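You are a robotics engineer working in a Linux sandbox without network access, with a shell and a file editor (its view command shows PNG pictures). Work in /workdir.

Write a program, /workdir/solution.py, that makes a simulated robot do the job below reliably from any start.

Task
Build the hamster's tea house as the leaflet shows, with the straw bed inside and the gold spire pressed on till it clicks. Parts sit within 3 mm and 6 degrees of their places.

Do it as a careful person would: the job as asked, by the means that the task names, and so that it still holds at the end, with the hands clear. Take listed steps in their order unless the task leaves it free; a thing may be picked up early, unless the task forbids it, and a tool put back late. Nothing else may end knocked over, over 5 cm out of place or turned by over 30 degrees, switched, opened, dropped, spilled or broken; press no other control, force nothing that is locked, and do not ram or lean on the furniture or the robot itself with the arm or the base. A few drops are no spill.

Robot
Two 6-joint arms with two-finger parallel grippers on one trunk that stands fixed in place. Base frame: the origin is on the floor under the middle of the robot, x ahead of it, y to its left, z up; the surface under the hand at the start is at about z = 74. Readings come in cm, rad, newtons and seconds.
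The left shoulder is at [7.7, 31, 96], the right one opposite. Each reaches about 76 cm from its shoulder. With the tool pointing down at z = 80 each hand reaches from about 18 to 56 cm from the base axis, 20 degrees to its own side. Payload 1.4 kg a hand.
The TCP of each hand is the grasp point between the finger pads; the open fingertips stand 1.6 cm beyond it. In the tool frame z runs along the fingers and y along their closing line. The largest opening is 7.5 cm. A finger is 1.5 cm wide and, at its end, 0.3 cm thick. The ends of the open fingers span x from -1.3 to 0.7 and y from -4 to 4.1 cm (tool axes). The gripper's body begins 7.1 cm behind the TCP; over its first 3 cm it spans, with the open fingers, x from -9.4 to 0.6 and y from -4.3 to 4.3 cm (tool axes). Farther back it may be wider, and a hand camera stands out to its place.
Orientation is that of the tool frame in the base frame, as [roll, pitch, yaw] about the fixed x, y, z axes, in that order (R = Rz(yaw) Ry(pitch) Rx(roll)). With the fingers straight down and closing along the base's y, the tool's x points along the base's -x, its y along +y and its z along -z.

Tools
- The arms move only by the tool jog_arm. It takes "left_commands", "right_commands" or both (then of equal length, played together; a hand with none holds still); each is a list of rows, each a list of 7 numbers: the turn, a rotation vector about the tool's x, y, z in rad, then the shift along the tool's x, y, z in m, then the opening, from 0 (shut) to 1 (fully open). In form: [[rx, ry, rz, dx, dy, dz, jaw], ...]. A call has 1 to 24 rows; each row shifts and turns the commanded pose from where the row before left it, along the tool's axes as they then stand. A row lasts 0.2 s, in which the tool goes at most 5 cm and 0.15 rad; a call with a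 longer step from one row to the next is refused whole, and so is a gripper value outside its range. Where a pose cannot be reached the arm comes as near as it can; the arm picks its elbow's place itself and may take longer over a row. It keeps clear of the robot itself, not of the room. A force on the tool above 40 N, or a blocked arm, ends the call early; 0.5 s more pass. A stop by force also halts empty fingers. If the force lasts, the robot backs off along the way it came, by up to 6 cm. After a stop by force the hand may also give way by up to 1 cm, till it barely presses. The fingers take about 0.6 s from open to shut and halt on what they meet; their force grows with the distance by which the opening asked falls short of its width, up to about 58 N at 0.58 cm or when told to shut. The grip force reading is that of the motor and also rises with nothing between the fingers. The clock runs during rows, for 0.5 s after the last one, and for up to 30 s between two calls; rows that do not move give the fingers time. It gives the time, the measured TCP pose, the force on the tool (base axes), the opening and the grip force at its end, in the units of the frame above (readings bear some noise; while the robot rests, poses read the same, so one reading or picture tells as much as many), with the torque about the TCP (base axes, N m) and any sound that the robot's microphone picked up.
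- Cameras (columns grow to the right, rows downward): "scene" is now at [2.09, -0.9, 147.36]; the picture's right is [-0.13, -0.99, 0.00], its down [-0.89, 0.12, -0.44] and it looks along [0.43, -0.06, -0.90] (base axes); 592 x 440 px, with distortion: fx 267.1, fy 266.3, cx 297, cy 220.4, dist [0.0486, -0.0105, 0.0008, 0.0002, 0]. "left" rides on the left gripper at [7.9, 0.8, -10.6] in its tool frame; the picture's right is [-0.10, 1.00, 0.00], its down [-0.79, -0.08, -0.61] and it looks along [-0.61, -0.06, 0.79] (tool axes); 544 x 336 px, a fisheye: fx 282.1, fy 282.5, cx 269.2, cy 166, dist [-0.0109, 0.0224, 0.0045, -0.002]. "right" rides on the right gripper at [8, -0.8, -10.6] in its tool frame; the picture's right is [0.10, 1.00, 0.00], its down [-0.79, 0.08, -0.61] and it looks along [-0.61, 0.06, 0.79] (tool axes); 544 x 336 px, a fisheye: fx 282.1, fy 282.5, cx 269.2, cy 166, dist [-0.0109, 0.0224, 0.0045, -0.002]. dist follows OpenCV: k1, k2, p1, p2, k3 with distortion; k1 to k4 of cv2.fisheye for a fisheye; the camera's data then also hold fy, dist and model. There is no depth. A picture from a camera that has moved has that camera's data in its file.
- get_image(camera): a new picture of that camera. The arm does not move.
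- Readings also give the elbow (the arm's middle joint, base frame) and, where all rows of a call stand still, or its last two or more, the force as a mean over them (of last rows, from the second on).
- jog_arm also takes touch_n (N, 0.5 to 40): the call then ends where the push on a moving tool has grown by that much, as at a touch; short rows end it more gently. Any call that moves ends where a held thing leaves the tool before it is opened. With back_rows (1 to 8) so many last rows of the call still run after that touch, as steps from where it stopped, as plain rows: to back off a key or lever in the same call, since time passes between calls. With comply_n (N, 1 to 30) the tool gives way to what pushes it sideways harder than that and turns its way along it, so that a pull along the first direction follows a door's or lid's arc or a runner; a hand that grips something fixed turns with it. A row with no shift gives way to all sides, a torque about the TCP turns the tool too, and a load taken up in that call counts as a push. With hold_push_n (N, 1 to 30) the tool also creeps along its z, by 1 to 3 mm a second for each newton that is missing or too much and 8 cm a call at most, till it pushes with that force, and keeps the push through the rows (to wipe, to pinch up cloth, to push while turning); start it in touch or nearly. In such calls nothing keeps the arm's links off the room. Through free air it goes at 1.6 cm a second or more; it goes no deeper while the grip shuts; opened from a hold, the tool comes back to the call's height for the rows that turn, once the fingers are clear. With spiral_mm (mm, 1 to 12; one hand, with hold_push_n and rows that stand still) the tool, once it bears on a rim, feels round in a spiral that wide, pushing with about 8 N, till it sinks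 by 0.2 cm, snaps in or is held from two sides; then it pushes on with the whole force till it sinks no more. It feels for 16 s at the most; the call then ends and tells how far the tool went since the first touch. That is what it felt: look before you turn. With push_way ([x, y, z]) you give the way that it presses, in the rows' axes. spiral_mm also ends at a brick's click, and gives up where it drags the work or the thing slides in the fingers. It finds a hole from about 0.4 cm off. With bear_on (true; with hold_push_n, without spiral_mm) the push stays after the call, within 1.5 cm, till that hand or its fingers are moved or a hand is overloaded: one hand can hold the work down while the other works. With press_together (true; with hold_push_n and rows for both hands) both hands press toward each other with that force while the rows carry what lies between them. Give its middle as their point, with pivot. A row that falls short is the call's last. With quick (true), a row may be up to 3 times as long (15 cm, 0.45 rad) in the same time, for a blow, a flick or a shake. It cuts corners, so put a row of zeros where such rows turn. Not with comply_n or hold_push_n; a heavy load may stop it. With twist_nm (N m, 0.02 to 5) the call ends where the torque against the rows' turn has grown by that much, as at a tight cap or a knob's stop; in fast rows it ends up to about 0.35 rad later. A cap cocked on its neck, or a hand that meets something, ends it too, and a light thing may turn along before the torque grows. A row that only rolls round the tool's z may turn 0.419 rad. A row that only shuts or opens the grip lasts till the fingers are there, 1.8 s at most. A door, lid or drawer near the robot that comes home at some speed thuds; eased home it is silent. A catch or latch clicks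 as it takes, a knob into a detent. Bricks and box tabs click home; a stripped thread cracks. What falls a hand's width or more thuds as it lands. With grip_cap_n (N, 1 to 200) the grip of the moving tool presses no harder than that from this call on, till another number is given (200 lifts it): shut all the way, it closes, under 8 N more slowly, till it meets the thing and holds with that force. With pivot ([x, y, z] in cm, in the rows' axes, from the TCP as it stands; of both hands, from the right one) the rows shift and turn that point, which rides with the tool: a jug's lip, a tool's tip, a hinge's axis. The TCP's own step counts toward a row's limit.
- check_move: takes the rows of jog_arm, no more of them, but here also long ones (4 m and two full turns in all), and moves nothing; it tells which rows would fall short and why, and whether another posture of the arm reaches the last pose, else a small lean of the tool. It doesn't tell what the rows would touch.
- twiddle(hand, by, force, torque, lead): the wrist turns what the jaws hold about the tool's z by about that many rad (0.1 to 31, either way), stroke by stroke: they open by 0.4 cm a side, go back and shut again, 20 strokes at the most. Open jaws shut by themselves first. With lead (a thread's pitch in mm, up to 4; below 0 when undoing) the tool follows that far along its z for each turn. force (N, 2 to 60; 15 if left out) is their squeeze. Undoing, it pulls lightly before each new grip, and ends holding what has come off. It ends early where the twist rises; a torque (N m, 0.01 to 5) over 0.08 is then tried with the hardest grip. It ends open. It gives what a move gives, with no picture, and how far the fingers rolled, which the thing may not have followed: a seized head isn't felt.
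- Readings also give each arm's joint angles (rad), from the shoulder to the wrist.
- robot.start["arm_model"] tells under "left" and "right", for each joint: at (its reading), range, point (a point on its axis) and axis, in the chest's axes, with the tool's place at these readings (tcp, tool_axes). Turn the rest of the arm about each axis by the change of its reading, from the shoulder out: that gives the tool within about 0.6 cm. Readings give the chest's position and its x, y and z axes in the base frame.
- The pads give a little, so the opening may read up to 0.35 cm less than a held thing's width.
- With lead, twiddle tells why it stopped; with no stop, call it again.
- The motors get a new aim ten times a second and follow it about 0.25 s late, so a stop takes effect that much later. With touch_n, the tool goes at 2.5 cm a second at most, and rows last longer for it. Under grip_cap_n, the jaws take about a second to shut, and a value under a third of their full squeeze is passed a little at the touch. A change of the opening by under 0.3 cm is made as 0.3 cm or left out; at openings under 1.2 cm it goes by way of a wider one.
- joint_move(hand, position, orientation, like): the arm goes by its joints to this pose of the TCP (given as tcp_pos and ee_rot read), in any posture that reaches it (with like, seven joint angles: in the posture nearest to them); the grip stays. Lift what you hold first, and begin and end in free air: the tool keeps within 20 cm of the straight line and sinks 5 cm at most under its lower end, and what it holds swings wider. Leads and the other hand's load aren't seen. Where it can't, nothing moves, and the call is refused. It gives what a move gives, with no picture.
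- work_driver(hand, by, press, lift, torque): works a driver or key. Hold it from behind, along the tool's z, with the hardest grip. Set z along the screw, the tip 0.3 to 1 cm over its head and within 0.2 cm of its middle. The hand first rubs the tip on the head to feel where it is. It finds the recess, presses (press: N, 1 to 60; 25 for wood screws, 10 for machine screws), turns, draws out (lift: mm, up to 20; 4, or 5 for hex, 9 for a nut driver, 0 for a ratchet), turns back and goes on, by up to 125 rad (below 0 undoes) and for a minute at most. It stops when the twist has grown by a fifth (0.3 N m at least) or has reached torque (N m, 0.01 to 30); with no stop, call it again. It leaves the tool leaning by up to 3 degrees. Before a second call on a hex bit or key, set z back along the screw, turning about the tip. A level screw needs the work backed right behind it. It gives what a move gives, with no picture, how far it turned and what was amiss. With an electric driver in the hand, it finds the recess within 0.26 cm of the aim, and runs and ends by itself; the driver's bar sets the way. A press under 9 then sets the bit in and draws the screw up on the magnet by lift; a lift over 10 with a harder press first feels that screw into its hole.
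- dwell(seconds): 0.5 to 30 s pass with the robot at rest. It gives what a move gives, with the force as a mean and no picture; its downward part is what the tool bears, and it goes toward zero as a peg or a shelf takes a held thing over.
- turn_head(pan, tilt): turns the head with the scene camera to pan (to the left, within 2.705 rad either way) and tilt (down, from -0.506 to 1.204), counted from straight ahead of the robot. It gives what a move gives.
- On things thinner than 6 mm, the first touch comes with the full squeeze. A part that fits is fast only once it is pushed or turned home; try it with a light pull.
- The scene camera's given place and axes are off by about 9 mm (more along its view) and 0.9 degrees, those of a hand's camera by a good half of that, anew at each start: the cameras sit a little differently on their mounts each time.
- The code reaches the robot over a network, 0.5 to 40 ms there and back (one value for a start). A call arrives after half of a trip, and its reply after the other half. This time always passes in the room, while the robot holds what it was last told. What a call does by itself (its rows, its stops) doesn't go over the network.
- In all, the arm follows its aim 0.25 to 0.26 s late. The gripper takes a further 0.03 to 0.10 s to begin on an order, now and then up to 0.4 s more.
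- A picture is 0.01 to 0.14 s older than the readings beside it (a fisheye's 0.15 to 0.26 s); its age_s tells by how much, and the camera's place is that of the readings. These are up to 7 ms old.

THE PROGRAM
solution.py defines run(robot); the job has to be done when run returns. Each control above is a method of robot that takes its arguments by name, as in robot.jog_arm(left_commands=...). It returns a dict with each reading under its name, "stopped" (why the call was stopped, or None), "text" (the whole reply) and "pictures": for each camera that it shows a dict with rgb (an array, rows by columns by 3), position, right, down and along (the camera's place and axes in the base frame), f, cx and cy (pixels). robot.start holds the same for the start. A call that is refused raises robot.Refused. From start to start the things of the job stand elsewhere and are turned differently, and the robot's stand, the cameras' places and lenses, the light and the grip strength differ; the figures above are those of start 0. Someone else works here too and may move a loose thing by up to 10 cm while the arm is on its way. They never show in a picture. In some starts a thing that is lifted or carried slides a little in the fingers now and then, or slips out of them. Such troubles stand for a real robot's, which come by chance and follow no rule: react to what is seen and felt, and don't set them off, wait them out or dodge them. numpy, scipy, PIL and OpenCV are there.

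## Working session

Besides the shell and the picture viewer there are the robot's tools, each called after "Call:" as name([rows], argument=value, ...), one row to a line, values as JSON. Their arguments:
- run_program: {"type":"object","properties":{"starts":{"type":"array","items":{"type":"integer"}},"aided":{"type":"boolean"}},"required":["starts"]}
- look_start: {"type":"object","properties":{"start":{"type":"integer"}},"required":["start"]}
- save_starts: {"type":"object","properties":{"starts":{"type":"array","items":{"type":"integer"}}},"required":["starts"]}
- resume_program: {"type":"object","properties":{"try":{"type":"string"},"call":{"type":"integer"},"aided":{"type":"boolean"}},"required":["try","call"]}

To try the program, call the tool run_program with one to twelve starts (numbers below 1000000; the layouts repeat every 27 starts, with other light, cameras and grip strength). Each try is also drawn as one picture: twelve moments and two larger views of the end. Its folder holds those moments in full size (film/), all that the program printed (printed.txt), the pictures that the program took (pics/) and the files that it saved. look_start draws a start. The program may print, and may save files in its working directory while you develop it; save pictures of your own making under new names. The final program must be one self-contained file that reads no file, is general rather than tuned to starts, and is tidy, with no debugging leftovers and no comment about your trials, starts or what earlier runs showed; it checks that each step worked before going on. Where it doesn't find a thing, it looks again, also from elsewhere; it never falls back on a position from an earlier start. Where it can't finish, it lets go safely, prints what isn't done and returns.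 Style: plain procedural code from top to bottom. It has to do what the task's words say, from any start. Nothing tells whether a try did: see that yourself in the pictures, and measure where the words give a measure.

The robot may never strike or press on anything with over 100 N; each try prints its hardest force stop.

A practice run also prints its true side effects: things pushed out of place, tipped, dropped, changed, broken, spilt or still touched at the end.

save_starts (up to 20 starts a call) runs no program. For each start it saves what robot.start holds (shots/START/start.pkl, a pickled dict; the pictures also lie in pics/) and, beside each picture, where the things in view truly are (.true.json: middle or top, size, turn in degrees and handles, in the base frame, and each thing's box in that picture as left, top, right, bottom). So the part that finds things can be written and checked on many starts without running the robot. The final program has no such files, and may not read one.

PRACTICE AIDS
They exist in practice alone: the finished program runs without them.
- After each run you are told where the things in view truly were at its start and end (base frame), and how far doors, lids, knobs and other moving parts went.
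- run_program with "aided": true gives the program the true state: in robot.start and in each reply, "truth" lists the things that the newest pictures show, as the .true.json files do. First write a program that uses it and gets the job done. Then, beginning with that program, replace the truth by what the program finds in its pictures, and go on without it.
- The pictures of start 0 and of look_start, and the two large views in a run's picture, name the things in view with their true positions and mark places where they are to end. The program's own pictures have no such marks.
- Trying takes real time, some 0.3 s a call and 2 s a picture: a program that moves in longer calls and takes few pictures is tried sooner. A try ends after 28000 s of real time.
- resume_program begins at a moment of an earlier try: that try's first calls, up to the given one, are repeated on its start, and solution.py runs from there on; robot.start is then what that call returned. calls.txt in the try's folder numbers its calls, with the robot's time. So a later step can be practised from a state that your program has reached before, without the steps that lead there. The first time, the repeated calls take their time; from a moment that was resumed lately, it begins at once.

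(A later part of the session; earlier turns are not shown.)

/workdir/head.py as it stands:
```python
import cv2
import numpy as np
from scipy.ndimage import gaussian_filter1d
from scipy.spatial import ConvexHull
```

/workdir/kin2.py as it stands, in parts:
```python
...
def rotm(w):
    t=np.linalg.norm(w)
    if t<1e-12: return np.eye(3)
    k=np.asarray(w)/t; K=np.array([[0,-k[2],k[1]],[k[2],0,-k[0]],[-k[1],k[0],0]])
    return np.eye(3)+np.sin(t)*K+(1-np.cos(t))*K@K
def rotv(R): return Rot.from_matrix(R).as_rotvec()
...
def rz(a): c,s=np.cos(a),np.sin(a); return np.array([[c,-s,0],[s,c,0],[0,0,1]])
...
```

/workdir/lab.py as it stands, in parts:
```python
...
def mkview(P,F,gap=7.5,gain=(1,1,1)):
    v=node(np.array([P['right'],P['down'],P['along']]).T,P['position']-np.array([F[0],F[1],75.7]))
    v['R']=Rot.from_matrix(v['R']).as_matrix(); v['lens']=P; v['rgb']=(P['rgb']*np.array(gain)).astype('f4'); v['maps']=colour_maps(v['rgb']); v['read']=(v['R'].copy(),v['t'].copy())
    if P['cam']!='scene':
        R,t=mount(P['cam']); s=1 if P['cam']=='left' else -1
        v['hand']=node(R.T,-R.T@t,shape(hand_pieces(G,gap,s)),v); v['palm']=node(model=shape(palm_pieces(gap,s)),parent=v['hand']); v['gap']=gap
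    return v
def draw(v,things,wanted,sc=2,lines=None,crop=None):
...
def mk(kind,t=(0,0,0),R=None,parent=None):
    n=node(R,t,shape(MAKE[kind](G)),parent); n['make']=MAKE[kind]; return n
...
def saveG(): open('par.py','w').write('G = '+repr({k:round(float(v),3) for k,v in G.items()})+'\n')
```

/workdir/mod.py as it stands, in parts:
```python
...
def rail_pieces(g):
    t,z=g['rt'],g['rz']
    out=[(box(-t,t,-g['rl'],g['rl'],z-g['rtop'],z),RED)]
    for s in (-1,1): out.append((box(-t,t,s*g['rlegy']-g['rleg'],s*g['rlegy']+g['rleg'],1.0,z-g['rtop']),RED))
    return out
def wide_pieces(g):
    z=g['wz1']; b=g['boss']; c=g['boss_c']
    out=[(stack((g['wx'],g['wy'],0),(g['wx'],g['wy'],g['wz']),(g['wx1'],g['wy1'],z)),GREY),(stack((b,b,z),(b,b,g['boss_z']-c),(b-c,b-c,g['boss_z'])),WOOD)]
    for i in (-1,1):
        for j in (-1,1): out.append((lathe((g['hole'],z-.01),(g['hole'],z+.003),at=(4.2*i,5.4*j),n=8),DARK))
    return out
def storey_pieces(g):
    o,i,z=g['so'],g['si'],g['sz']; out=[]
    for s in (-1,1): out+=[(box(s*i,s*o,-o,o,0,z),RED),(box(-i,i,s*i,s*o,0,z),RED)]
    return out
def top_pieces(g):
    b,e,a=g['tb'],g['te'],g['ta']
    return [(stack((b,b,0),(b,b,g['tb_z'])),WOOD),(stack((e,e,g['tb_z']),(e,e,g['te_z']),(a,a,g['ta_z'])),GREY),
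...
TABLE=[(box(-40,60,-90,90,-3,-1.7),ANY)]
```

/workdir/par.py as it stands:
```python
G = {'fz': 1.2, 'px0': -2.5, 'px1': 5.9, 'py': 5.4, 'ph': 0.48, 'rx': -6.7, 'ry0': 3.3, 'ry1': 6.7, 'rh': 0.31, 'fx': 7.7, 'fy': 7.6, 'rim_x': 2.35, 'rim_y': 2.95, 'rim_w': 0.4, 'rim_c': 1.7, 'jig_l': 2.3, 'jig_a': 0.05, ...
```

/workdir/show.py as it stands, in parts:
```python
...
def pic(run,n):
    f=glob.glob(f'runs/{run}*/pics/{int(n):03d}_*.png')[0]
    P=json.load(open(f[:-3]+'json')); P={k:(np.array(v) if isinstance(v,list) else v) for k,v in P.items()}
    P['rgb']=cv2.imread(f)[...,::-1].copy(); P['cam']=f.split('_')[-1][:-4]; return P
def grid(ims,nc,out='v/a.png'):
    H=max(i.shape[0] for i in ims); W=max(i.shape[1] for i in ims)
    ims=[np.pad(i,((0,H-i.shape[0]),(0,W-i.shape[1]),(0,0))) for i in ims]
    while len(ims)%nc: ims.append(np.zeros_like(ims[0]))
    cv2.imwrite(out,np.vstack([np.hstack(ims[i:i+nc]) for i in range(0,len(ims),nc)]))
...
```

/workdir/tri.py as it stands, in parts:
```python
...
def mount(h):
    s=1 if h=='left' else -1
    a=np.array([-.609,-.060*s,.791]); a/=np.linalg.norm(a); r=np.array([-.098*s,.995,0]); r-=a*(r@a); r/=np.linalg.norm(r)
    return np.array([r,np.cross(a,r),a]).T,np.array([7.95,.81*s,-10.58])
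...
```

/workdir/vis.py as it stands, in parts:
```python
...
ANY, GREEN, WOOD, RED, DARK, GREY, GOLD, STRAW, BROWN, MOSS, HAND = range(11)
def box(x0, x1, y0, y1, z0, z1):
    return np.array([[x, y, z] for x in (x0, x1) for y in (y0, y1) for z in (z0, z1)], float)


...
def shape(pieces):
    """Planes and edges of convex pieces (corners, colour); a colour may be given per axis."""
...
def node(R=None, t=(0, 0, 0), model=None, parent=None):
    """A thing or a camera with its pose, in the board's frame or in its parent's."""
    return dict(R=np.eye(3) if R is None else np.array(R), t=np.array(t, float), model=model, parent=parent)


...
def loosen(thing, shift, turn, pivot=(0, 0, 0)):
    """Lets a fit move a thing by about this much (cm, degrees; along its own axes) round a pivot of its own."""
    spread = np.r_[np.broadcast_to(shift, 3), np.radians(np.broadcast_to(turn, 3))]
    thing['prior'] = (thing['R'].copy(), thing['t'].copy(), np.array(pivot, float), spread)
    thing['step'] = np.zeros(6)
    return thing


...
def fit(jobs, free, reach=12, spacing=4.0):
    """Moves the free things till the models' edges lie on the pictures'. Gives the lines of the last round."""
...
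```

```bash
cd /workdir && cat show.py tri.py t1.py t2.py e3.py tl.py fake.py; ls runs; ls runs/007*/pics | head -80
```

```text
import pickle,cv2,numpy as np,sys,json,glob
def pic(run,n):
    f=glob.glob(f'runs/{run}*/pics/{int(n):03d}_*.png')[0]
    P=json.load(open(f[:-3]+'json')); P={k:(np.array(v) if isinstance(v,list) else v) for k,v in P.items()}
    P['rgb']=cv2.imread(f)[...,::-1].copy(); P['cam']=f.split('_')[-1][:-4]; return P
def grid(ims,nc,out='v/a.png'):
    H=max(i.shape[0] for i in ims); W=max(i.shape[1] for i in ims)
    ims=[np.pad(i,((0,H-i.shape[0]),(0,W-i.shape[1]),(0,0))) for i in ims]
    while len(ims)%nc: ims.append(np.zeros_like(ims[0]))
    cv2.imwrite(out,np.vstack([np.hstack(ims[i:i+nc]) for i in range(0,len(ims),nc)]))
if __name__=='__main__':
    # show.py run scale ncols n[:x0,y0,x1,y1 in the turned picture] ...
    run=sys.argv[1]; sc=float(sys.argv[2]); nc=int(sys.argv[3]); ims=[]
    for a in sys.argv[4:]:
        n,*c=a.split(':'); P=pic(run,n); im=P['rgb'][...,::-1]
        if P['cam']!='scene': im=im[::-1,::-1]
        if c: x0,y0,x1,y1=map(int,c[0].split(',')); im=im[y0:y1,x0:x1]
        im=cv2.resize(im,None,fx=sc,fy=sc,interpolation=cv2.INTER_CUBIC)
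        cv2.putText(im,n,(5,20),0,0.6,(0,255,255),2); ims.append(im)
    grid(ims,nc)
from show import *
exec(open('head.py').read()+open('kin2.py').read()+open('vis.py').read())
def mount(h):
    s=1 if h=='left' else -1
    a=np.array([-.609,-.060*s,.791]); a/=np.linalg.norm(a); r=np.array([-.098*s,.995,0]); r-=a*(r@a); r/=np.linalg.norm(r)
    return np.array([r,np.cross(a,r),a]).T,np.array([7.95,.81*s,-10.58])
if __name__=='__main__':
  for h in('left','right'):
    M=[];T=[]
    for s in range(40):
        st=pickle.load(open(f'shots/{s}/start.pkl','rb')); P=st['pictures'][h]; R2=Rot.from_euler('xyz',st[h+'_ee_rot']).as_matrix()
        M.append(R2.T@np.array([P['right'],P['down'],P['along']]).T); T.append(R2.T@(P['position']-st[h+'_tcp_pos']))
        if s<40 and h=='left': print(P['f'],P['rgb'].shape[0],end='; ')
    print(np.mean(M,0).round(4),np.mean(T,0).round(3),np.std(T,0).round(3))
  P=pic('007',104); v=node(*mount('left')); v['lens']=P
  for sg,L in ((-1,[((349,185.5),(323,189)),((343,173),(317,177)),((390,81),(353,80)),((397,63),(358,62)),((439,66),(408,62)),((432,80),(405,76))]),(1,[((204,199),(231,197)),((207,187),(233,185)),((160,94),(202,90)),((96,66),(134,57)),((115,105),(149,97))])):
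    for a,b in L:
        d1,d2=rays_of(v,np.array([543.5,335.5])-np.array([a,b]))
        s=np.linalg.lstsq(np.array([d1,-d2]).T,[0,sg*1.5,0],rcond=None)[0]; X=v['t']+d1*s[0]; print(a,(X-[0,sg*3.75,0]).round(2))
from lab import *
from rect import rect
import time
floor=node(model=shape(floor_pieces(G))); board=node(model=shape(board_pieces(G))); table=node(model=shape(TABLE))
ims=[];V={}
for n in (7,11,16,21,26,31,136,113,45,60,118,55):
    v=mkview(pic('007',n),(37.3,-4)); t0=time.time()
    loosen(v['hand'],.4,.7); L=fit([(v,[v['hand'],v['palm']],[v['hand']])],[v['hand']],12)
    loosen(v,.8,2.5,(0,0,13)); T=[floor,board,table,v['hand'],v['palm']]
    L=fit([(v,T,[floor])],[v],24)
    print(n,'%.2fs'%(time.time()-t0),len(L['met']),L['met'][L['clear']].mean().round(2),L['miss'][L['met']].std().round(2),v['t']-v['read'][1],np.degrees(rotv(v['R']@v['read'][0].T)),v['hand']['step'])
    ims.append(draw(v,T,[floor,board,v['hand']],1.1)); V[n]=v
grid(ims,3)
from lab import *
jobs=[];free=[]
mkr={}
for s in range(24):
    st=pickle.load(open(f'shots/{s}/start.pkl','rb'))
    for h in ('left','right'):
        P=st['pictures'][h]; P['cam']=h; v=mkview(P,(0,0)); H=v['hand']; H['make']=mkr.setdefault(7.5,lambda g:hand_pieces(g,7.5,1))
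        loosen(H,.35,.5,mount(h)[1]); job=(v,[H,v['palm']],[H]); fit([job],[H],16); jobs.append(job); free.append(H); del v['maps']; v['maps']=colour_maps(v['rgb']).astype('f4')
keys=[k for k in G if k[0]=='f' and k[1].isdigit()]
for it in range(8): sd,L=bundle(jobs,free,keys,4 if it<6 else 3,.15)
print({k:(round(G[k],2),round(sd[k],2)) for k in keys}); saveG()
st=np.array([f['step']*f['prior'][3] for f in free]); st[:,3:]*=57.3
for k in (0,1): print(st[k::2].mean(0),st[k::2].std(0))
ims=[draw(j[0],j[1],j[2],2,crop=(80,0,480,220)) for j in jobs[:2]]
for n,gap in ((142,4.5),(150,1.8)):
    v=mkview(pic('007',n),(0,0),gap); H=v['hand']; H['R'],H['t']=free[0]['R'],free[0]['t']; ims.append(draw(v,[H,v['palm']],[H,v['palm']],2,crop=(80,0,480,220)))
grid(ims,2)
def run(robot):
    init(robot)
    def see(h,tag,*a,via=True,**k):
        p,R=look(h,*a,**k)
        if via:
            p0,R0=pose(S['r'],h); z=max(p0[2],p[2],88)
            go(h,[*p0[:2],z],R0,hold=0); go(h,[*p[:2],z],R,hold=0)
        go(h,p,R); snap(h,tag)
    h='right'
    see(h,'f0',[37.3,-4,77.2],22,20,5,aim=10)
    see(h,'f1',[39.3,-4,77.2],17,0,0,aim=14)
    see(h,'f2',[35,-4,77.2],16,0,-5,aim=14)
    see(h,'f3',[35,-9,77.2],11,0,40,aim=18)
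    see(h,'f4',[37,-4,77.2],17,60,20,aim=14)
    see(h,'f5',[37,-4,77.2],17,100,10,aim=14)
    see(h,'p0',[49.1,14,84.5],9,70,55,aim=18)
    see(h,'p1',[49.1,14,80],14,70,50,aim=18)
    see(h,'w0',[43.5,-24,77],19,0,-5,aim=12)
    see(h,'w1',[43.5,-24,77],16,-20,35,aim=15)
    see(h,'w2',[43.5,-24,77],17,80,10,aim=15)
    see(h,'t0',[26.8,-19.9,78.5],17,10,-10,aim=15)
    see(h,'t1',[26.8,-19.9,78.5],12,100,30,aim=18)
    see(h,'r0',[32,-36.5,77.5],14,-10,20,aim=18)
    see(h,'r1',[32,-36.5,77.5],14,-80,15,aim=18)
    see(h,'s0',[24.6,-42,78],16,-30,-10,aim=18)
    see(h,'s1',[24.6,-42,78],13,-110,20,aim=18)
    see(h,'g0',[51.9,-37.3,76.4],10,-10,45,aim=18)
    see(h,'g1',[51.9,-37.3,76.4],15,-10,10,aim=18)
    go(h,[40,-35,95],DOWN); go(h,[28,-35,97],DOWN)
    h='left'
    go(h,[30,35,97],DOWN)
    see(h,'p2',[49.1,20,84.9],14.5,0,25,aim=25)
    see(h,'p3',[49.1,25.6,84.5],9,-10,45,aim=18)
    see(h,'a0',[40,22,79],22,0,15,aim=15)
    see(h,'a1',[29,24,79],21,0,0,aim=15)
    see(h,'a2',[33,24,79],22,-80,0,aim=15)
    see(h,'a3',[36.5,17.5,79],17,-30,25,aim=15)
    see(h,'b0',[24.9,9.9,76.5],16,-50,-5,aim=18)
    see(h,'f6',[37.3,-4,77.2],18,-50,20,aim=14)
    # post to the other camera
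    go(h,[40,14,92],TR(0,25)); go(h,[49.1,14,89],TR(0,25),jaw=.6); snap(h,'pg0')
    go(h,[49.1,14,82.5],TR(0,25),step=1); snap(h,'pg1'); grip(h,0); snap(h,'pg2')
    go(h,[49.1,14,86],TR(0,25),step=1); snap(h,'pg3')
    go(h,[45,10,94],TR(0,25)); go(h,[40,2,97],TR(0,25)); snap(h,'pg4')
    p,R=look('right',[40,2,91],15,80,50,aim=20); go('right',p+[0,-10,0],R); go('right',p,R); snap('right','pg5')
    save()
import json,glob,pickle
def things(s):
    out={}
    for c in ['scene','left','right']:
        for t in json.load(open(f'shots/{s}/pics/000_{c}.true.json'))['things']:
            out[(t['name'],tuple(t['centre']))]=t
    return list(out.values())
if __name__=='__main__':
  for s in range(30):
    d=pickle.load(open(f'shots/{s}/start.pkl','rb'))
    print('---',s,d['left_tcp_pos'],d['right_tcp_pos'],d['head pan, tilt'],d['pictures']['scene']['position'])
    print('; '.join(f"{t['name'].split()[0][:5]}-{t['name'].split()[-1][:4]} {t['centre']} y{t['yaw']:.0f}"+(f" t{t['tilt']}" if t['tilt'] else '') for t in sorted(things(s),key=lambda t:t['name'])))
import pickle,sys,numpy as np,runpy
from kin import *
class Fake:
    class Refused(Exception): pass
    def __init__(s,n):
        s.start=pickle.load(open(f'shots/{n}/start.pkl','rb')); s.A={h:arm_from(s.start,h) for h in('left','right')}
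        s.q={h:s.A[h]['at'].copy() for h in s.A}; s.c={h:fk(s.A[h],s.q[h]) for h in s.A}
    def rep(s):
        r=dict(s.start); r['text']=''
        for h in s.A:
            p,R=s.c[h]; s.q[h]=ik(s.A[h],p,R,s.q[h])[0]
            r[h+'_tcp_pos']=p.tolist(); r[h+'_ee_rot']=Rot.from_matrix(R).as_euler('xyz').tolist(); r[h+'_joint angles']=np.insert(s.q[h],2,0).tolist()
        return r
    def joint_move(s,hand,position,orientation,**k): s.c[hand]=(np.array(position),Rot.from_euler('xyz',orientation).as_matrix()); return s.rep()
    def jog_arm(s,**k):
        for h in s.A:
            for r in k.get(h+'_commands',[]):
                p,R=s.c[h]; s.c[h]=(p+R@np.array(r[3:6])*100,R@rotm(np.array(r[:3]))); s.q[h]=ik(s.A[h],*s.c[h],s.q[h])[0]
        return s.rep()
    def get_image(s,camera): return s.rep()
runpy.run_path('solution.py')['run'](Fake(int(sys.argv[1])))
002_start1
004_start1
005_start1
006_start0
007_start0
000_left.json
000_left.png
000_right.json
000_right.png
000_scene.json
000_scene.png
007_right.json
007_right.png
011_right.json
011_right.png
016_right.json
016_right.png
021_right.json
021_right.png
026_right.json
026_right.png
031_right.json
031_right.png
036_right.json
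036_right.png
040_right.json
040_right.png
045_right.json
045_right.png
050_right.json
050_right.png
055_right.json
055_right.png
060_right.json
060_right.png
065_right.json
065_right.png
071_right.json
071_right.png
076_right.json
076_right.png
081_right.json
081_right.png
086_right.json
086_right.png
091_right.json
091_right.png
096_right.json
096_right.png
104_left.json
104_left.png
109_left.json
109_left.png
113_left.json
113_left.png
118_left.json
118_left.png
122_left.json
122_left.png
127_left.json
127_left.png
132_left.json
132_left.png
136_left.json
136_left.png
140_left.json
140_left.png
142_left.json
142_left.png
144_left.json
144_left.png
146_left.json
146_left.png
150_left.json
150_left.png
```

View /workdir/start0/pics/000_scene.png

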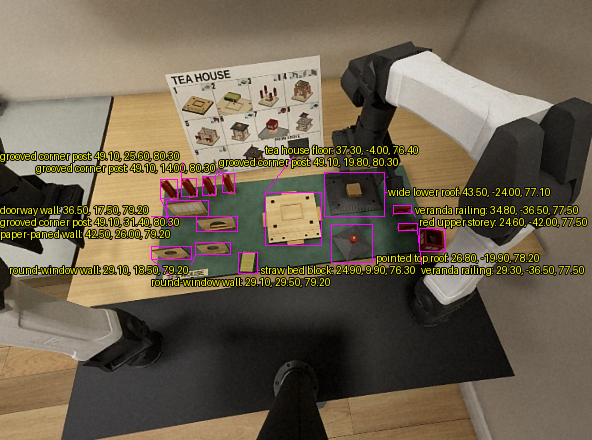

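```bash
cd /workdir && python3 show.py 007 1 3 7 36 40 45 50 60 65 71 76 81 91 113 118 127 132 && cp v/a.png v/b.png; ls runs/004*/pics; cat start0/pics/000_scene.true.json 2>/dev/null | head -c 1500; cat shots/0/pics/000_scene.true.json | head -c 2500
```

```text
000_left.json
000_left.png
000_right.json
000_right.png
000_scene.json
000_scene.png
004_right.json
004_right.png
006_right.json
006_right.png
008_right.json
008_right.png
010_right.json
010_right.png
014_right.json
014_right.png
016_right.json
016_right.png
019_right.json
019_right.png
021_right.json
021_right.png
023_right.json
023_right.png
027_left.json
027_left.png
029_left.json
029_left.png
032_left.json
032_left.png
{"time_s": 0.0, "things": [{"name": "straw bed block", "centre": [24.9, 9.9, 76.3], "size": [5.6, 4.4, 1.2], "yaw": -11.0, "tilt": 0, "foot_top_z": [75.7, 76.9], "box": [238, 252, 257, 273]}, {"name": "grooved corner post", "centre": [49.1, 14.0, 80.3], "size": [1.8, 1.8, 9.2], "yaw": -90.0, "tilt": 0, "foot_top_z": [75.7, 84.9], "box": [222, 173, 234, 192]}, {"name": "grooved corner post", "centre": [49.1, 19.8, 80.3], "size": [1.8, 1.8, 9.2], "yaw": -90.0, "tilt": 0, "foot_top_z": [75.7, 84.9], "box": [202, 176, 215, 195]}, {"name": "grooved corner post", "centre": [49.1, 25.6, 80.3], "size": [1.8, 1.8, 9.2], "yaw": -90.0, "tilt": 0, "foot_top_z": [75.7, 84.9], "box": [181, 178, 196, 196]}, {"name": "grooved corner post", "centre": [49.1, 31.4, 80.3], "size": [1.8, 1.8, 9.2], "yaw": -90.0, "tilt": 0, "foot_top_z": [75.7, 84.9], "box": [160, 179, 177, 198]}, {"name": "paper-paned wall", "centre": [42.5, 26.0, 79.2], "size": [9.7, 0.4, 7.1], "yaw": -90.0, "tilt": 0, "foot_top_z": [75.7, 82.8], "box": [166, 200, 208, 216]}, {"name": "round-window wall", "centre": [29.1, 18.5, 79.2], "size": [7.3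, 0.4, 7.1], "yaw": -90.0, "tilt": 0, "foot_top_z": [75.7, 82.8], "box": [195, 242, 230, 254]}, {"name": "round-window wall", "centre": [29.1, 29.5, 79.2], "size": [7.3, 0.4, 7.1], "yaw": -90.0, "tilt": 0, "foot_top_z": [75.7, 82.8], "box": [151, 246, 191, 259]}, {"name": "doorway wall", "centre": [36.5, 17.5, 79.2], "size": [9.7, 0.4, 7.1], "yaw": -90.0, "tilt": 0, "foot_top_z": [75.7, 82.8], "box": [196, 216, 237, 231]}, {"name": "wide lower roof", "centre": [43.5, -24.0, 77.1], "size": [16.2, 13.8, 2.9], "yaw": -90.0, "tilt": 0, "foot_top_z": [75.7, 78.6], "box": [324, 172, 384, 216]}, {"name": "red upper storey", "centre": [24.6, -42.0, 77.5], "size": [5.0, 5.0, 3.6], "yaw": 163.0, "tilt": 0, "foot_top_z": [75.7, 79.3], "box": [419, 228, 445, 251]}, {"name": "pointed top roof", "centre": [26.8, -19.9, 78.2], "size": [8.4, 8.4, 5.1], "yaw": 111.0, "tilt": 0, "foot_top_z": [75.7, 80.8], "box": [331, 224, 372, 262]}, {"name": "veranda railing", "centre": [34.8, -36.5, 77.5], "size": [4.6, 0.6, 3.6], "yaw": -90.0, "tilt": 0, "foot_top_z": [75.7, 79.3], "box": [393, 205, 411, 213]}, {"name": "veranda railing", "centre": [29.3, -36.5, 77.5], "size": [4.6, 0.6, 3.6], "yaw": -90.0, "tilt": 0, "foot_top_z": [75.7, 79.3], "box": [398, 223, 417, 230]}, {"name": "gold roof spire", "centre": [51.9, -37.3, 76.4], "size": [1.5, 1.5, 3.2], "yaw": -98.0, "tilt": 90, "foot_top_z":
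```

View /workdir/v/b.png

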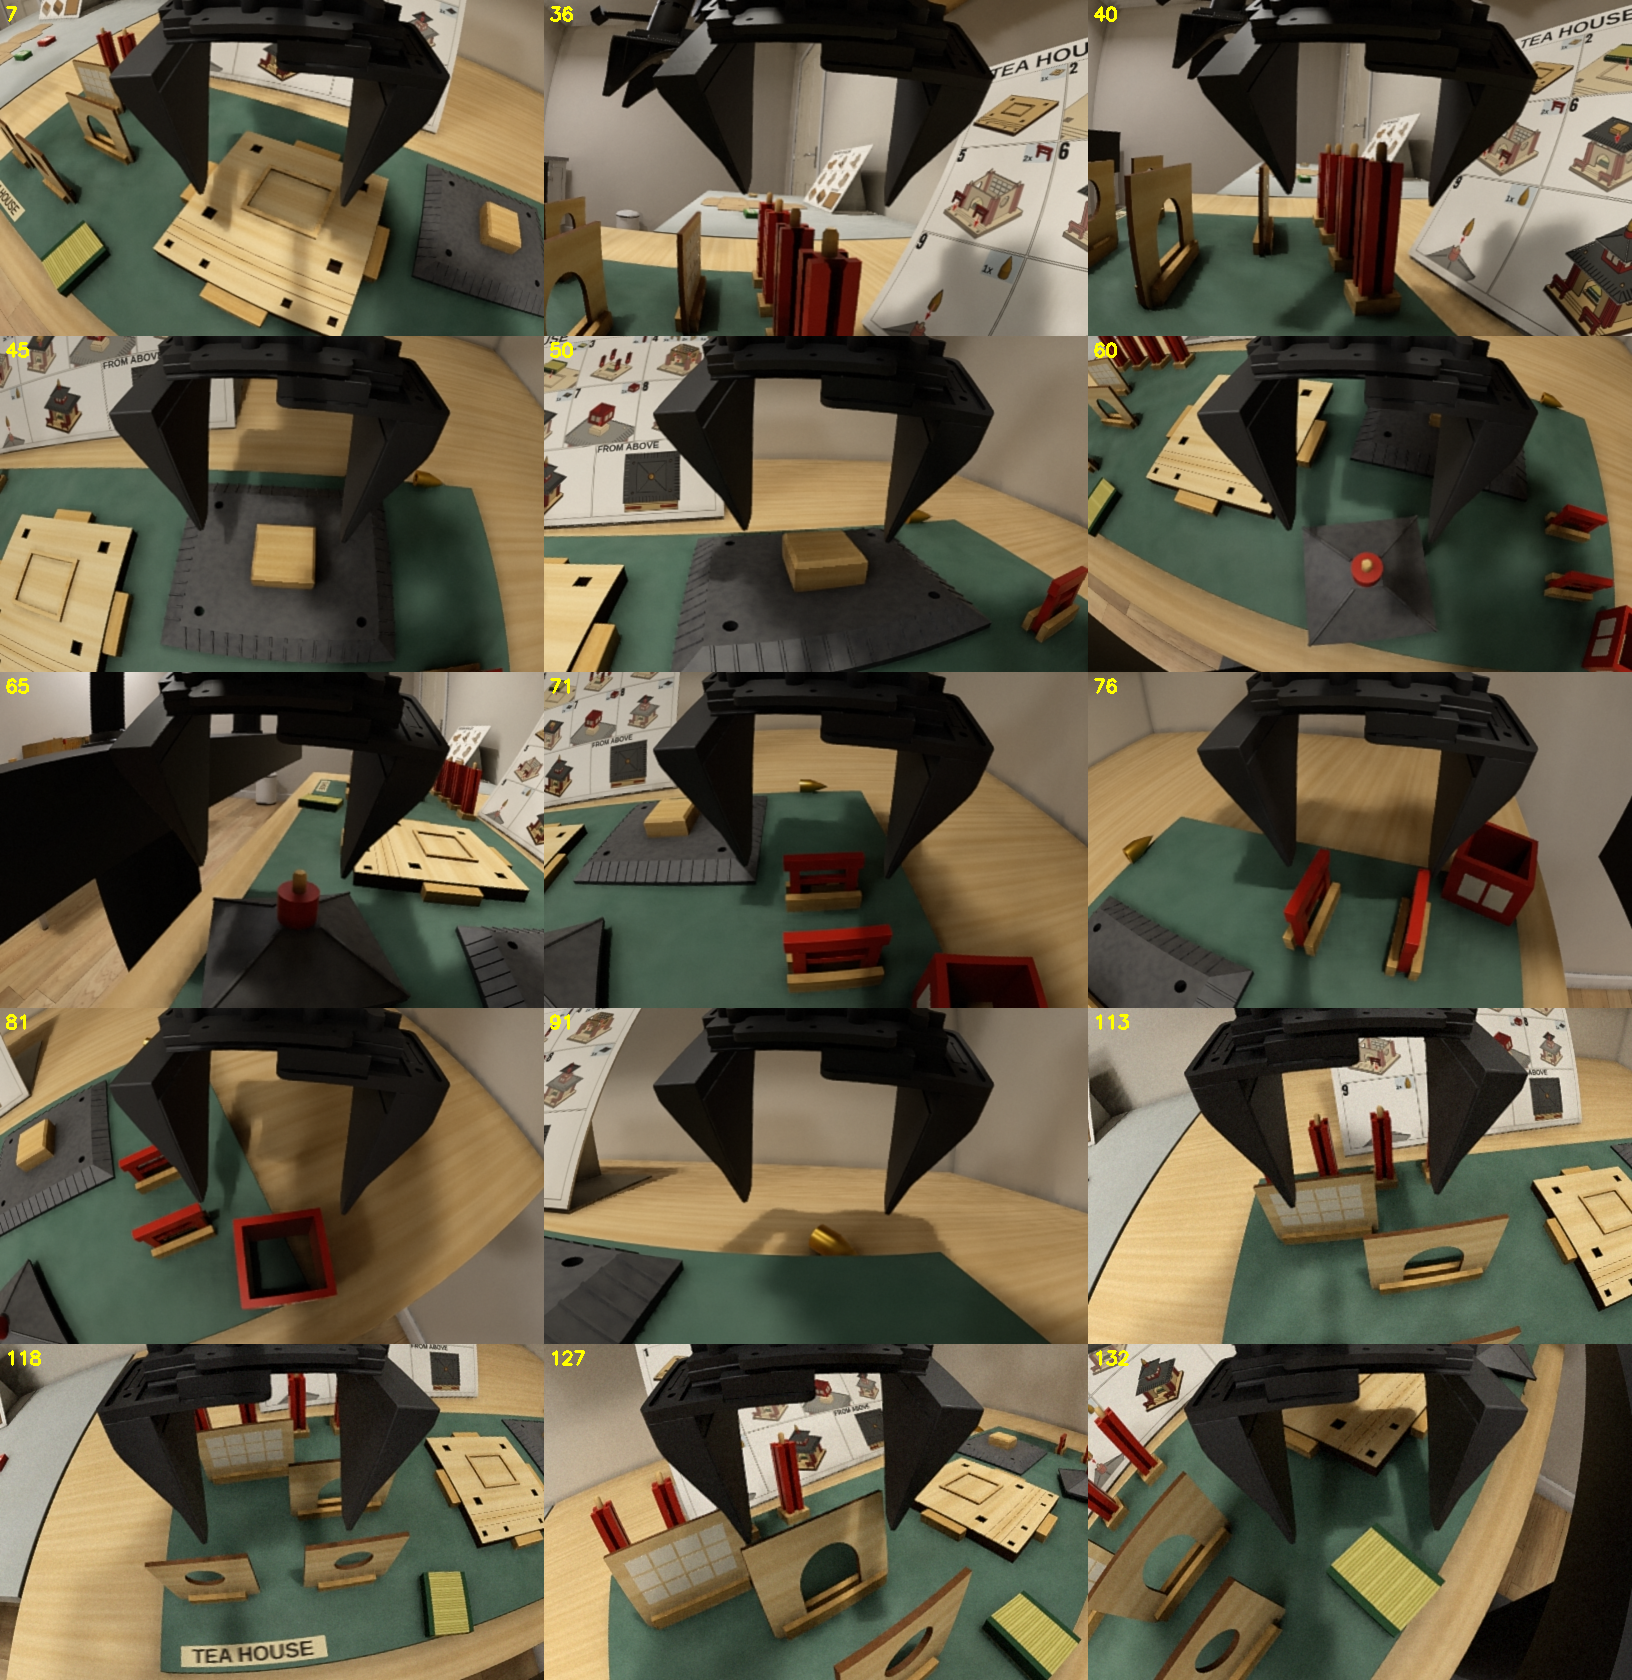

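```bash
cd /workdir && python3 show.py 007 3.5 3 71:210,160,360,330 76:170,150,330,320 76:330,130,480,270 71:230,90,310,140 76:15,140,95,190 91:240,200,330,260 65:190,180,340,336 60:210,170,360,320 81:220,180,370,320 && cp v/a.png v/b.png
```

```text
(no output)
```

View /workdir/v/b.png

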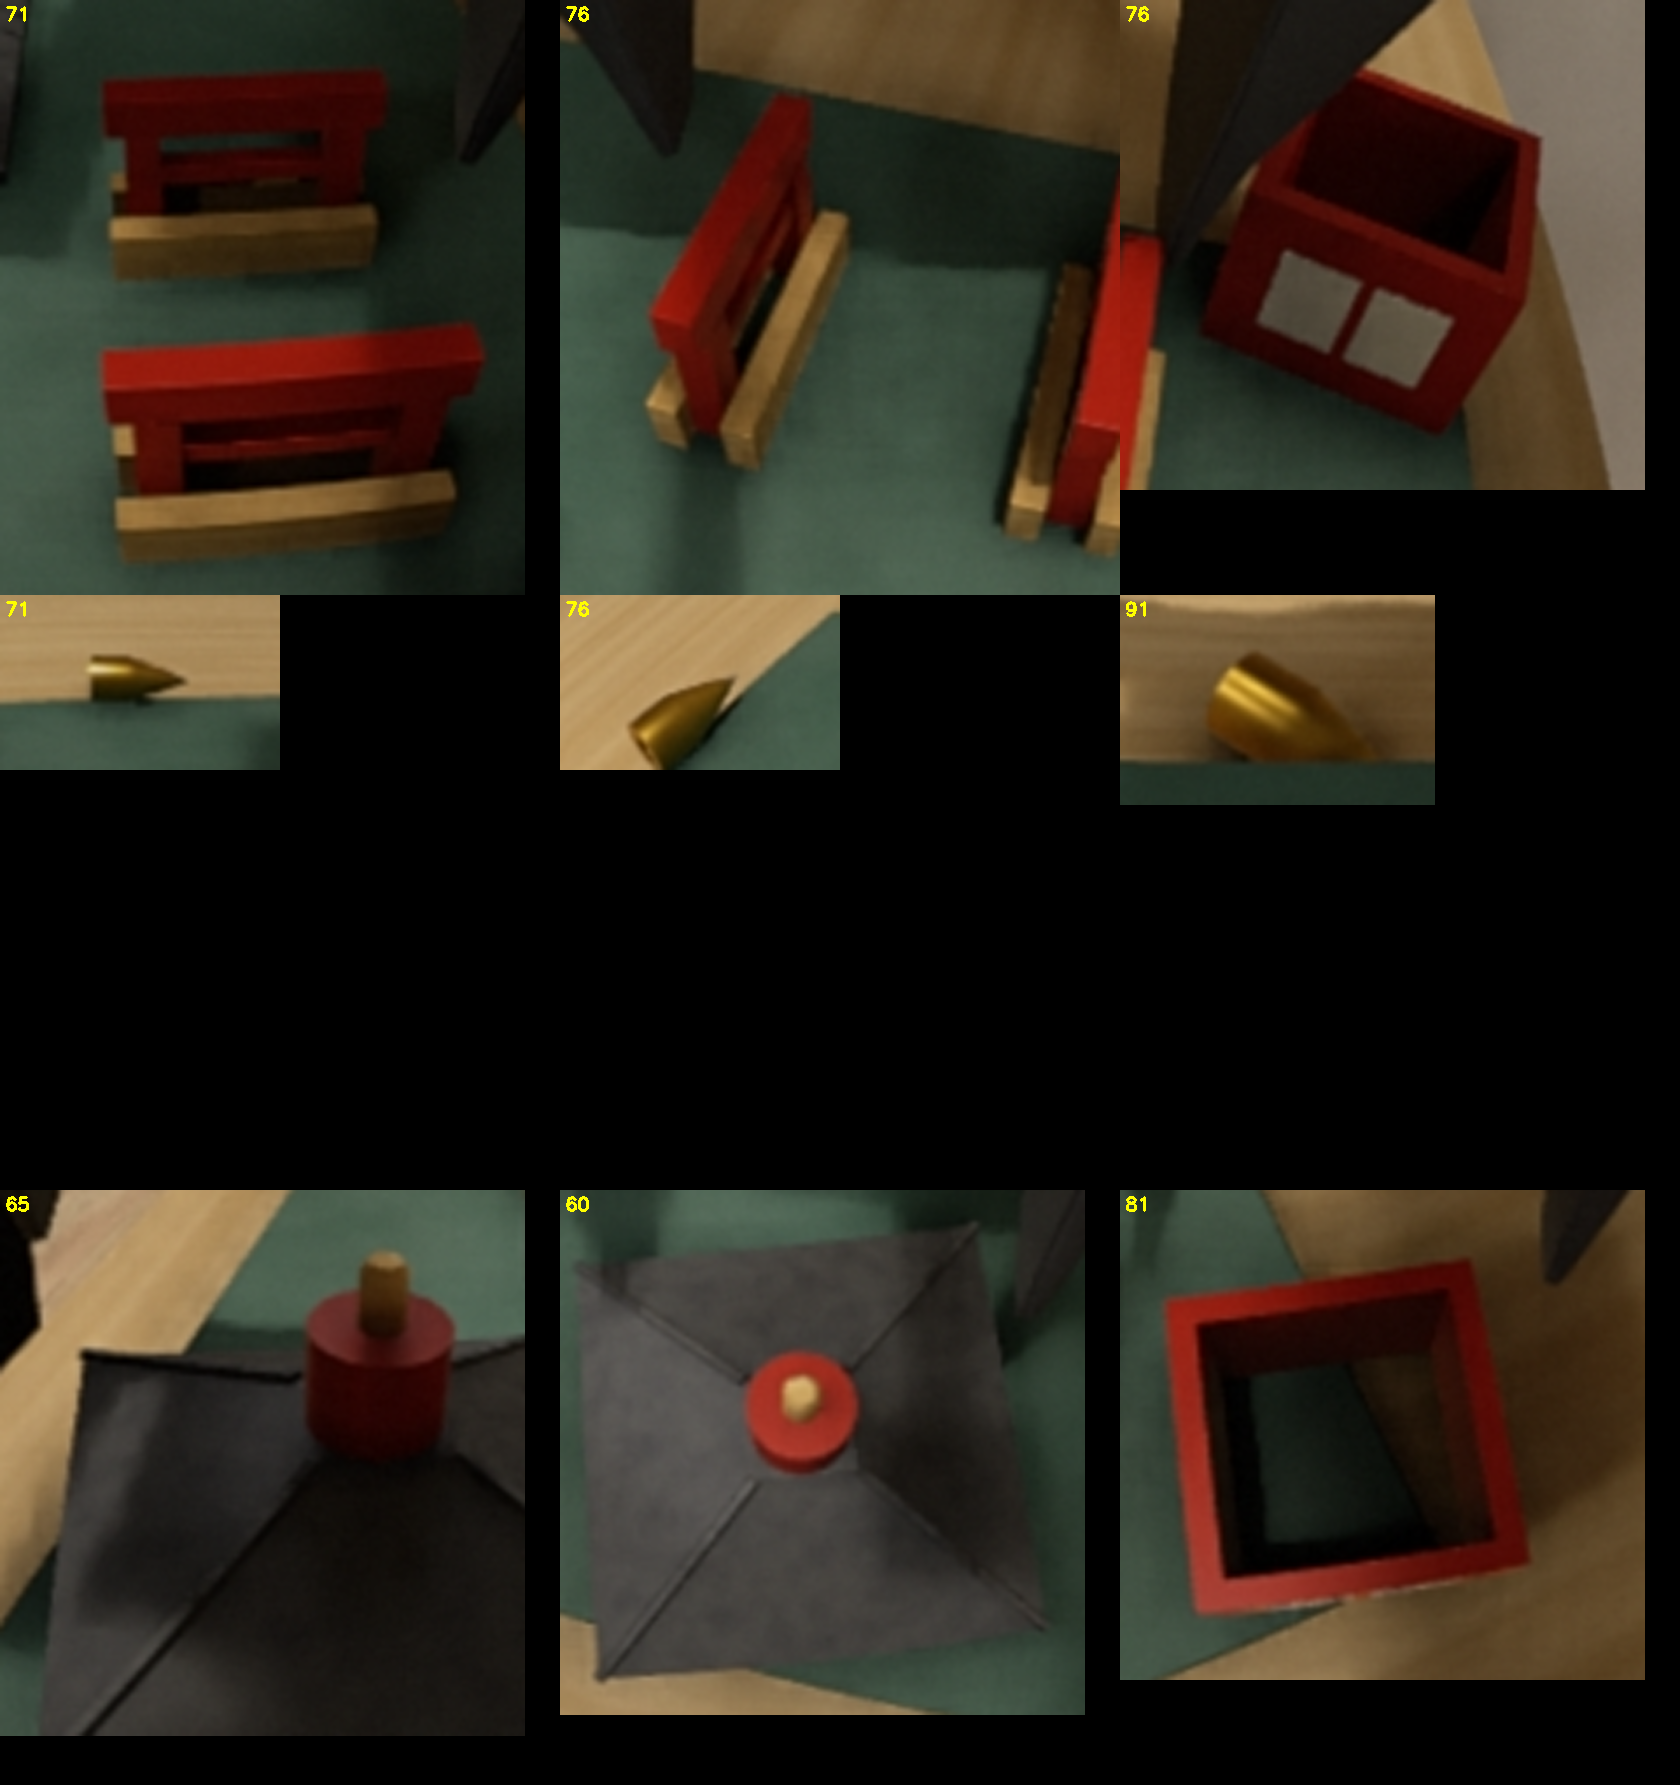

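```bash
cd /workdir && cat > b1.py <<'EOF'
from lab import *
import pickle
F=(37.3,-4)
G.update(f1z=-0.14,f2z=-2.0,f2t=0.75)
for k,v in dict(rtop=.8,rmid0=1.75,rmid1=2.15,rmt=.2,rleg=.35,rsh=1.0,g1=1.4,g2=2.2,gr2=.5,win_a=.12,win_b=1.5,win0=1.0,win1=2.6,hole_x=4.2,hole_y=5.4).items(): G[k]=v
def scene():
    T=dict(floor=mk('floor'),board=mk('board'))
    for k in range(4): T['post%d'%k]=mk('post',(11.8,18+5.8*k,1.0))
    T['paper']=mk('long',(5.2,30,0)); T['door']=mk('long',(-.8,21.5,0)); T['r0']=mk('short',(-8.2,22.5,0)); T['r1']=mk('short',(-8.2,33.5,0))
    T['rail0']=mk('rail',(-2.5,-32.5,0)); T['rail1']=mk('rail',(-8,-32.5,0))
    T['wide']=mk('wide',(6.2,-20,0)); T['top']=mk('top',(26.8-F[0],-19.9-F[1],0),rz(np.radians(111))); T['storey']=mk('storey',(24.6-F[0],-42-F[1],0),rz(np.radians(163)))
    T['bed']=mk('bed',(24.9-F[0],9.9-F[1],0),rz(np.radians(-11+90)))
    return T
T=scene(); table=node(model=shape(TABLE)); table['make']=lambda g:TABLE
ims=[];V={}
for n in (7,11,16,21,26,31,36,40,45,50,55,60,65,71,76,81,86,104,109,113,118,122,127,132,136):
    P=pic('007',n); v=mkview(P,F)
    loosen(v['hand'],.4,.7,mount(P['cam'])[1]); L=fit([(v,[v['hand'],v['palm']],[v['hand']])],[v['hand']],12)
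    if P['cam']=='left': v['R']=rotm(np.radians([4.4,2.7,.6]))@v['R']
    loosen(v,.8,2.5,(0,0,13)); th=list(T.values())+[table,v['hand'],v['palm']]
    L=fit([(v,th,list(T.values()))],[v],24)
    print(n,len(L['met']),L['met'][L['clear']].mean().round(2),L['miss'][L['met']].std().round(2),v['t']-v['read'][1],np.degrees(rotv(v['R']@v['read'][0].T)))
    ims.append(draw(v,th,list(T.values()),1.0)); V[n]=(v['R'],v['t'],v['hand']['R'],v['hand']['t'])
pickle.dump(V,open('V.pkl','wb')); saveG()
grid(ims[:12],3,'v/a.png'); grid(ims[12:24],3,'v/b.png')
EOF
python3 - <<'EOF'
import re
s=open('/workdir/mod.py').read()
s=s.replace("""    for s in (-1,1): out.append((box(-t,t,s*g['rlegy']-g['rleg'],s*g['rlegy']+g['rleg'],1.0,z-g['rtop']),RED))
""","""    for s in (-1,1): out.append((box(-t,t,s*g['rlegy']-g['rleg'],s*g['rlegy']+g['rleg'],0,z-g['rtop']),RED))
    out.append((box(-g['rmt'],g['rmt'],g['rleg']-g['rlegy'],g['rlegy']-g['rleg'],g['rmid0'],g['rmid1']),RED))
""")
s=s.replace("at=(4.2*i,5.4*j)","at=(g['hole_x']*i,g['hole_y']*j)")
s=s.replace("""(box(-i,i,s*i,s*o,0,z),RED)]
""","""(box(-i,i,s*i,s*o,0,z),RED)]
    for k in range(4):
        for s in (-1,1): out.append((box(o-.01,o+.01,s*g['win_a'],s*g['win_b'],g['win0'],g['win1'])@rz(k*np.pi/2),ANY))
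""")
open('/workdir/mod.py','w').write(s)
EOF
time python3 b1.py
```

```text
7 1115 0.69 0.4 [-0.595 -0.35   0.653] [-0.641  0.191 -0.411]
11 1319 0.78 0.44 [-0.506 -0.26   0.625] [-0.492  0.146 -0.454]
16 1429 0.78 0.39 [-0.461 -0.17   0.633] [-0.606 -0.007 -0.511]
21 1335 0.74 0.44 [-0.924 -0.402  0.191] [-0.404  0.33  -0.048]
26 933 0.66 0.39 [-0.369 -0.883  0.489] [-0.484  0.395 -0.455]
31 602 0.73 0.32 [ 0.039 -0.845  0.611] [-0.642  0.155 -0.681]
36 790 0.56 0.41 [-0.364 -1.012 -0.194] [-1.5    0.433  0.075]
40 915 0.68 0.41 [-0.224 -1.355 -0.109] [-1.175  0.713 -0.466]
45 910 0.69 0.54 [-0.325 -0.22   0.829] [-0.111  0.254 -0.874]
50 711 0.61 0.51 [-0.976  0.072  0.447] [ 0.117  0.529 -0.094]
55 780 0.64 0.47 [-0.005 -0.743  0.495] [ 0.54   0.816 -0.508]
60 1291 0.73 0.41 [-0.366 -0.132  0.824] [-0.211 -0.257 -0.673]
65 973 0.69 0.4 [ 0.073 -0.975  0.469] [-0.159  0.536 -0.737]
71 1064 0.74 0.48 [-0.778  0.161  0.68 ] [ 0.624  0.114 -0.495]
76 694 0.82 0.56 [-0.32   0.839  0.62 ] [-0.289 -0.218 -0.366]
81 817 0.71 0.41 [-0.268  0.139  0.809] [ 0.535 -0.688 -0.705]
86 434 0.75 0.31 [0.164 0.763 0.701] [ 0.706 -0.469 -0.788]
104 596 0.63 0.33 [-0.464 -0.49   0.334] [3.578 3.437 1.625]
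109 1024 0.64 0.29 [-0.617 -0.457 -0.301] [2.369 3.99  2.712]
113 891 0.68 0.28 [-0.266 -0.288  0.472] [4.112 2.607 1.008]
118 1007 0.69 0.37 [-0.008 -0.297  0.807] [4.572 2.578 0.309]
122 1022 0.69 0.36 [0.577 0.499 1.13 ] [4.217 1.853 0.694]
127 1414 0.6 0.34 [-0.217  0.441  0.414] [4.257 2.207 2.021]
132 743 0.22 0.45 [-1.146 -0.03   0.129] [ 5.176 -3.027  1.442]
136 1053 0.75 0.44 [0.16  0.969 0.593] [5.633 0.3   1.429]
real	0m15.308s
user	0m22.740s
sys	0m0.377s
```

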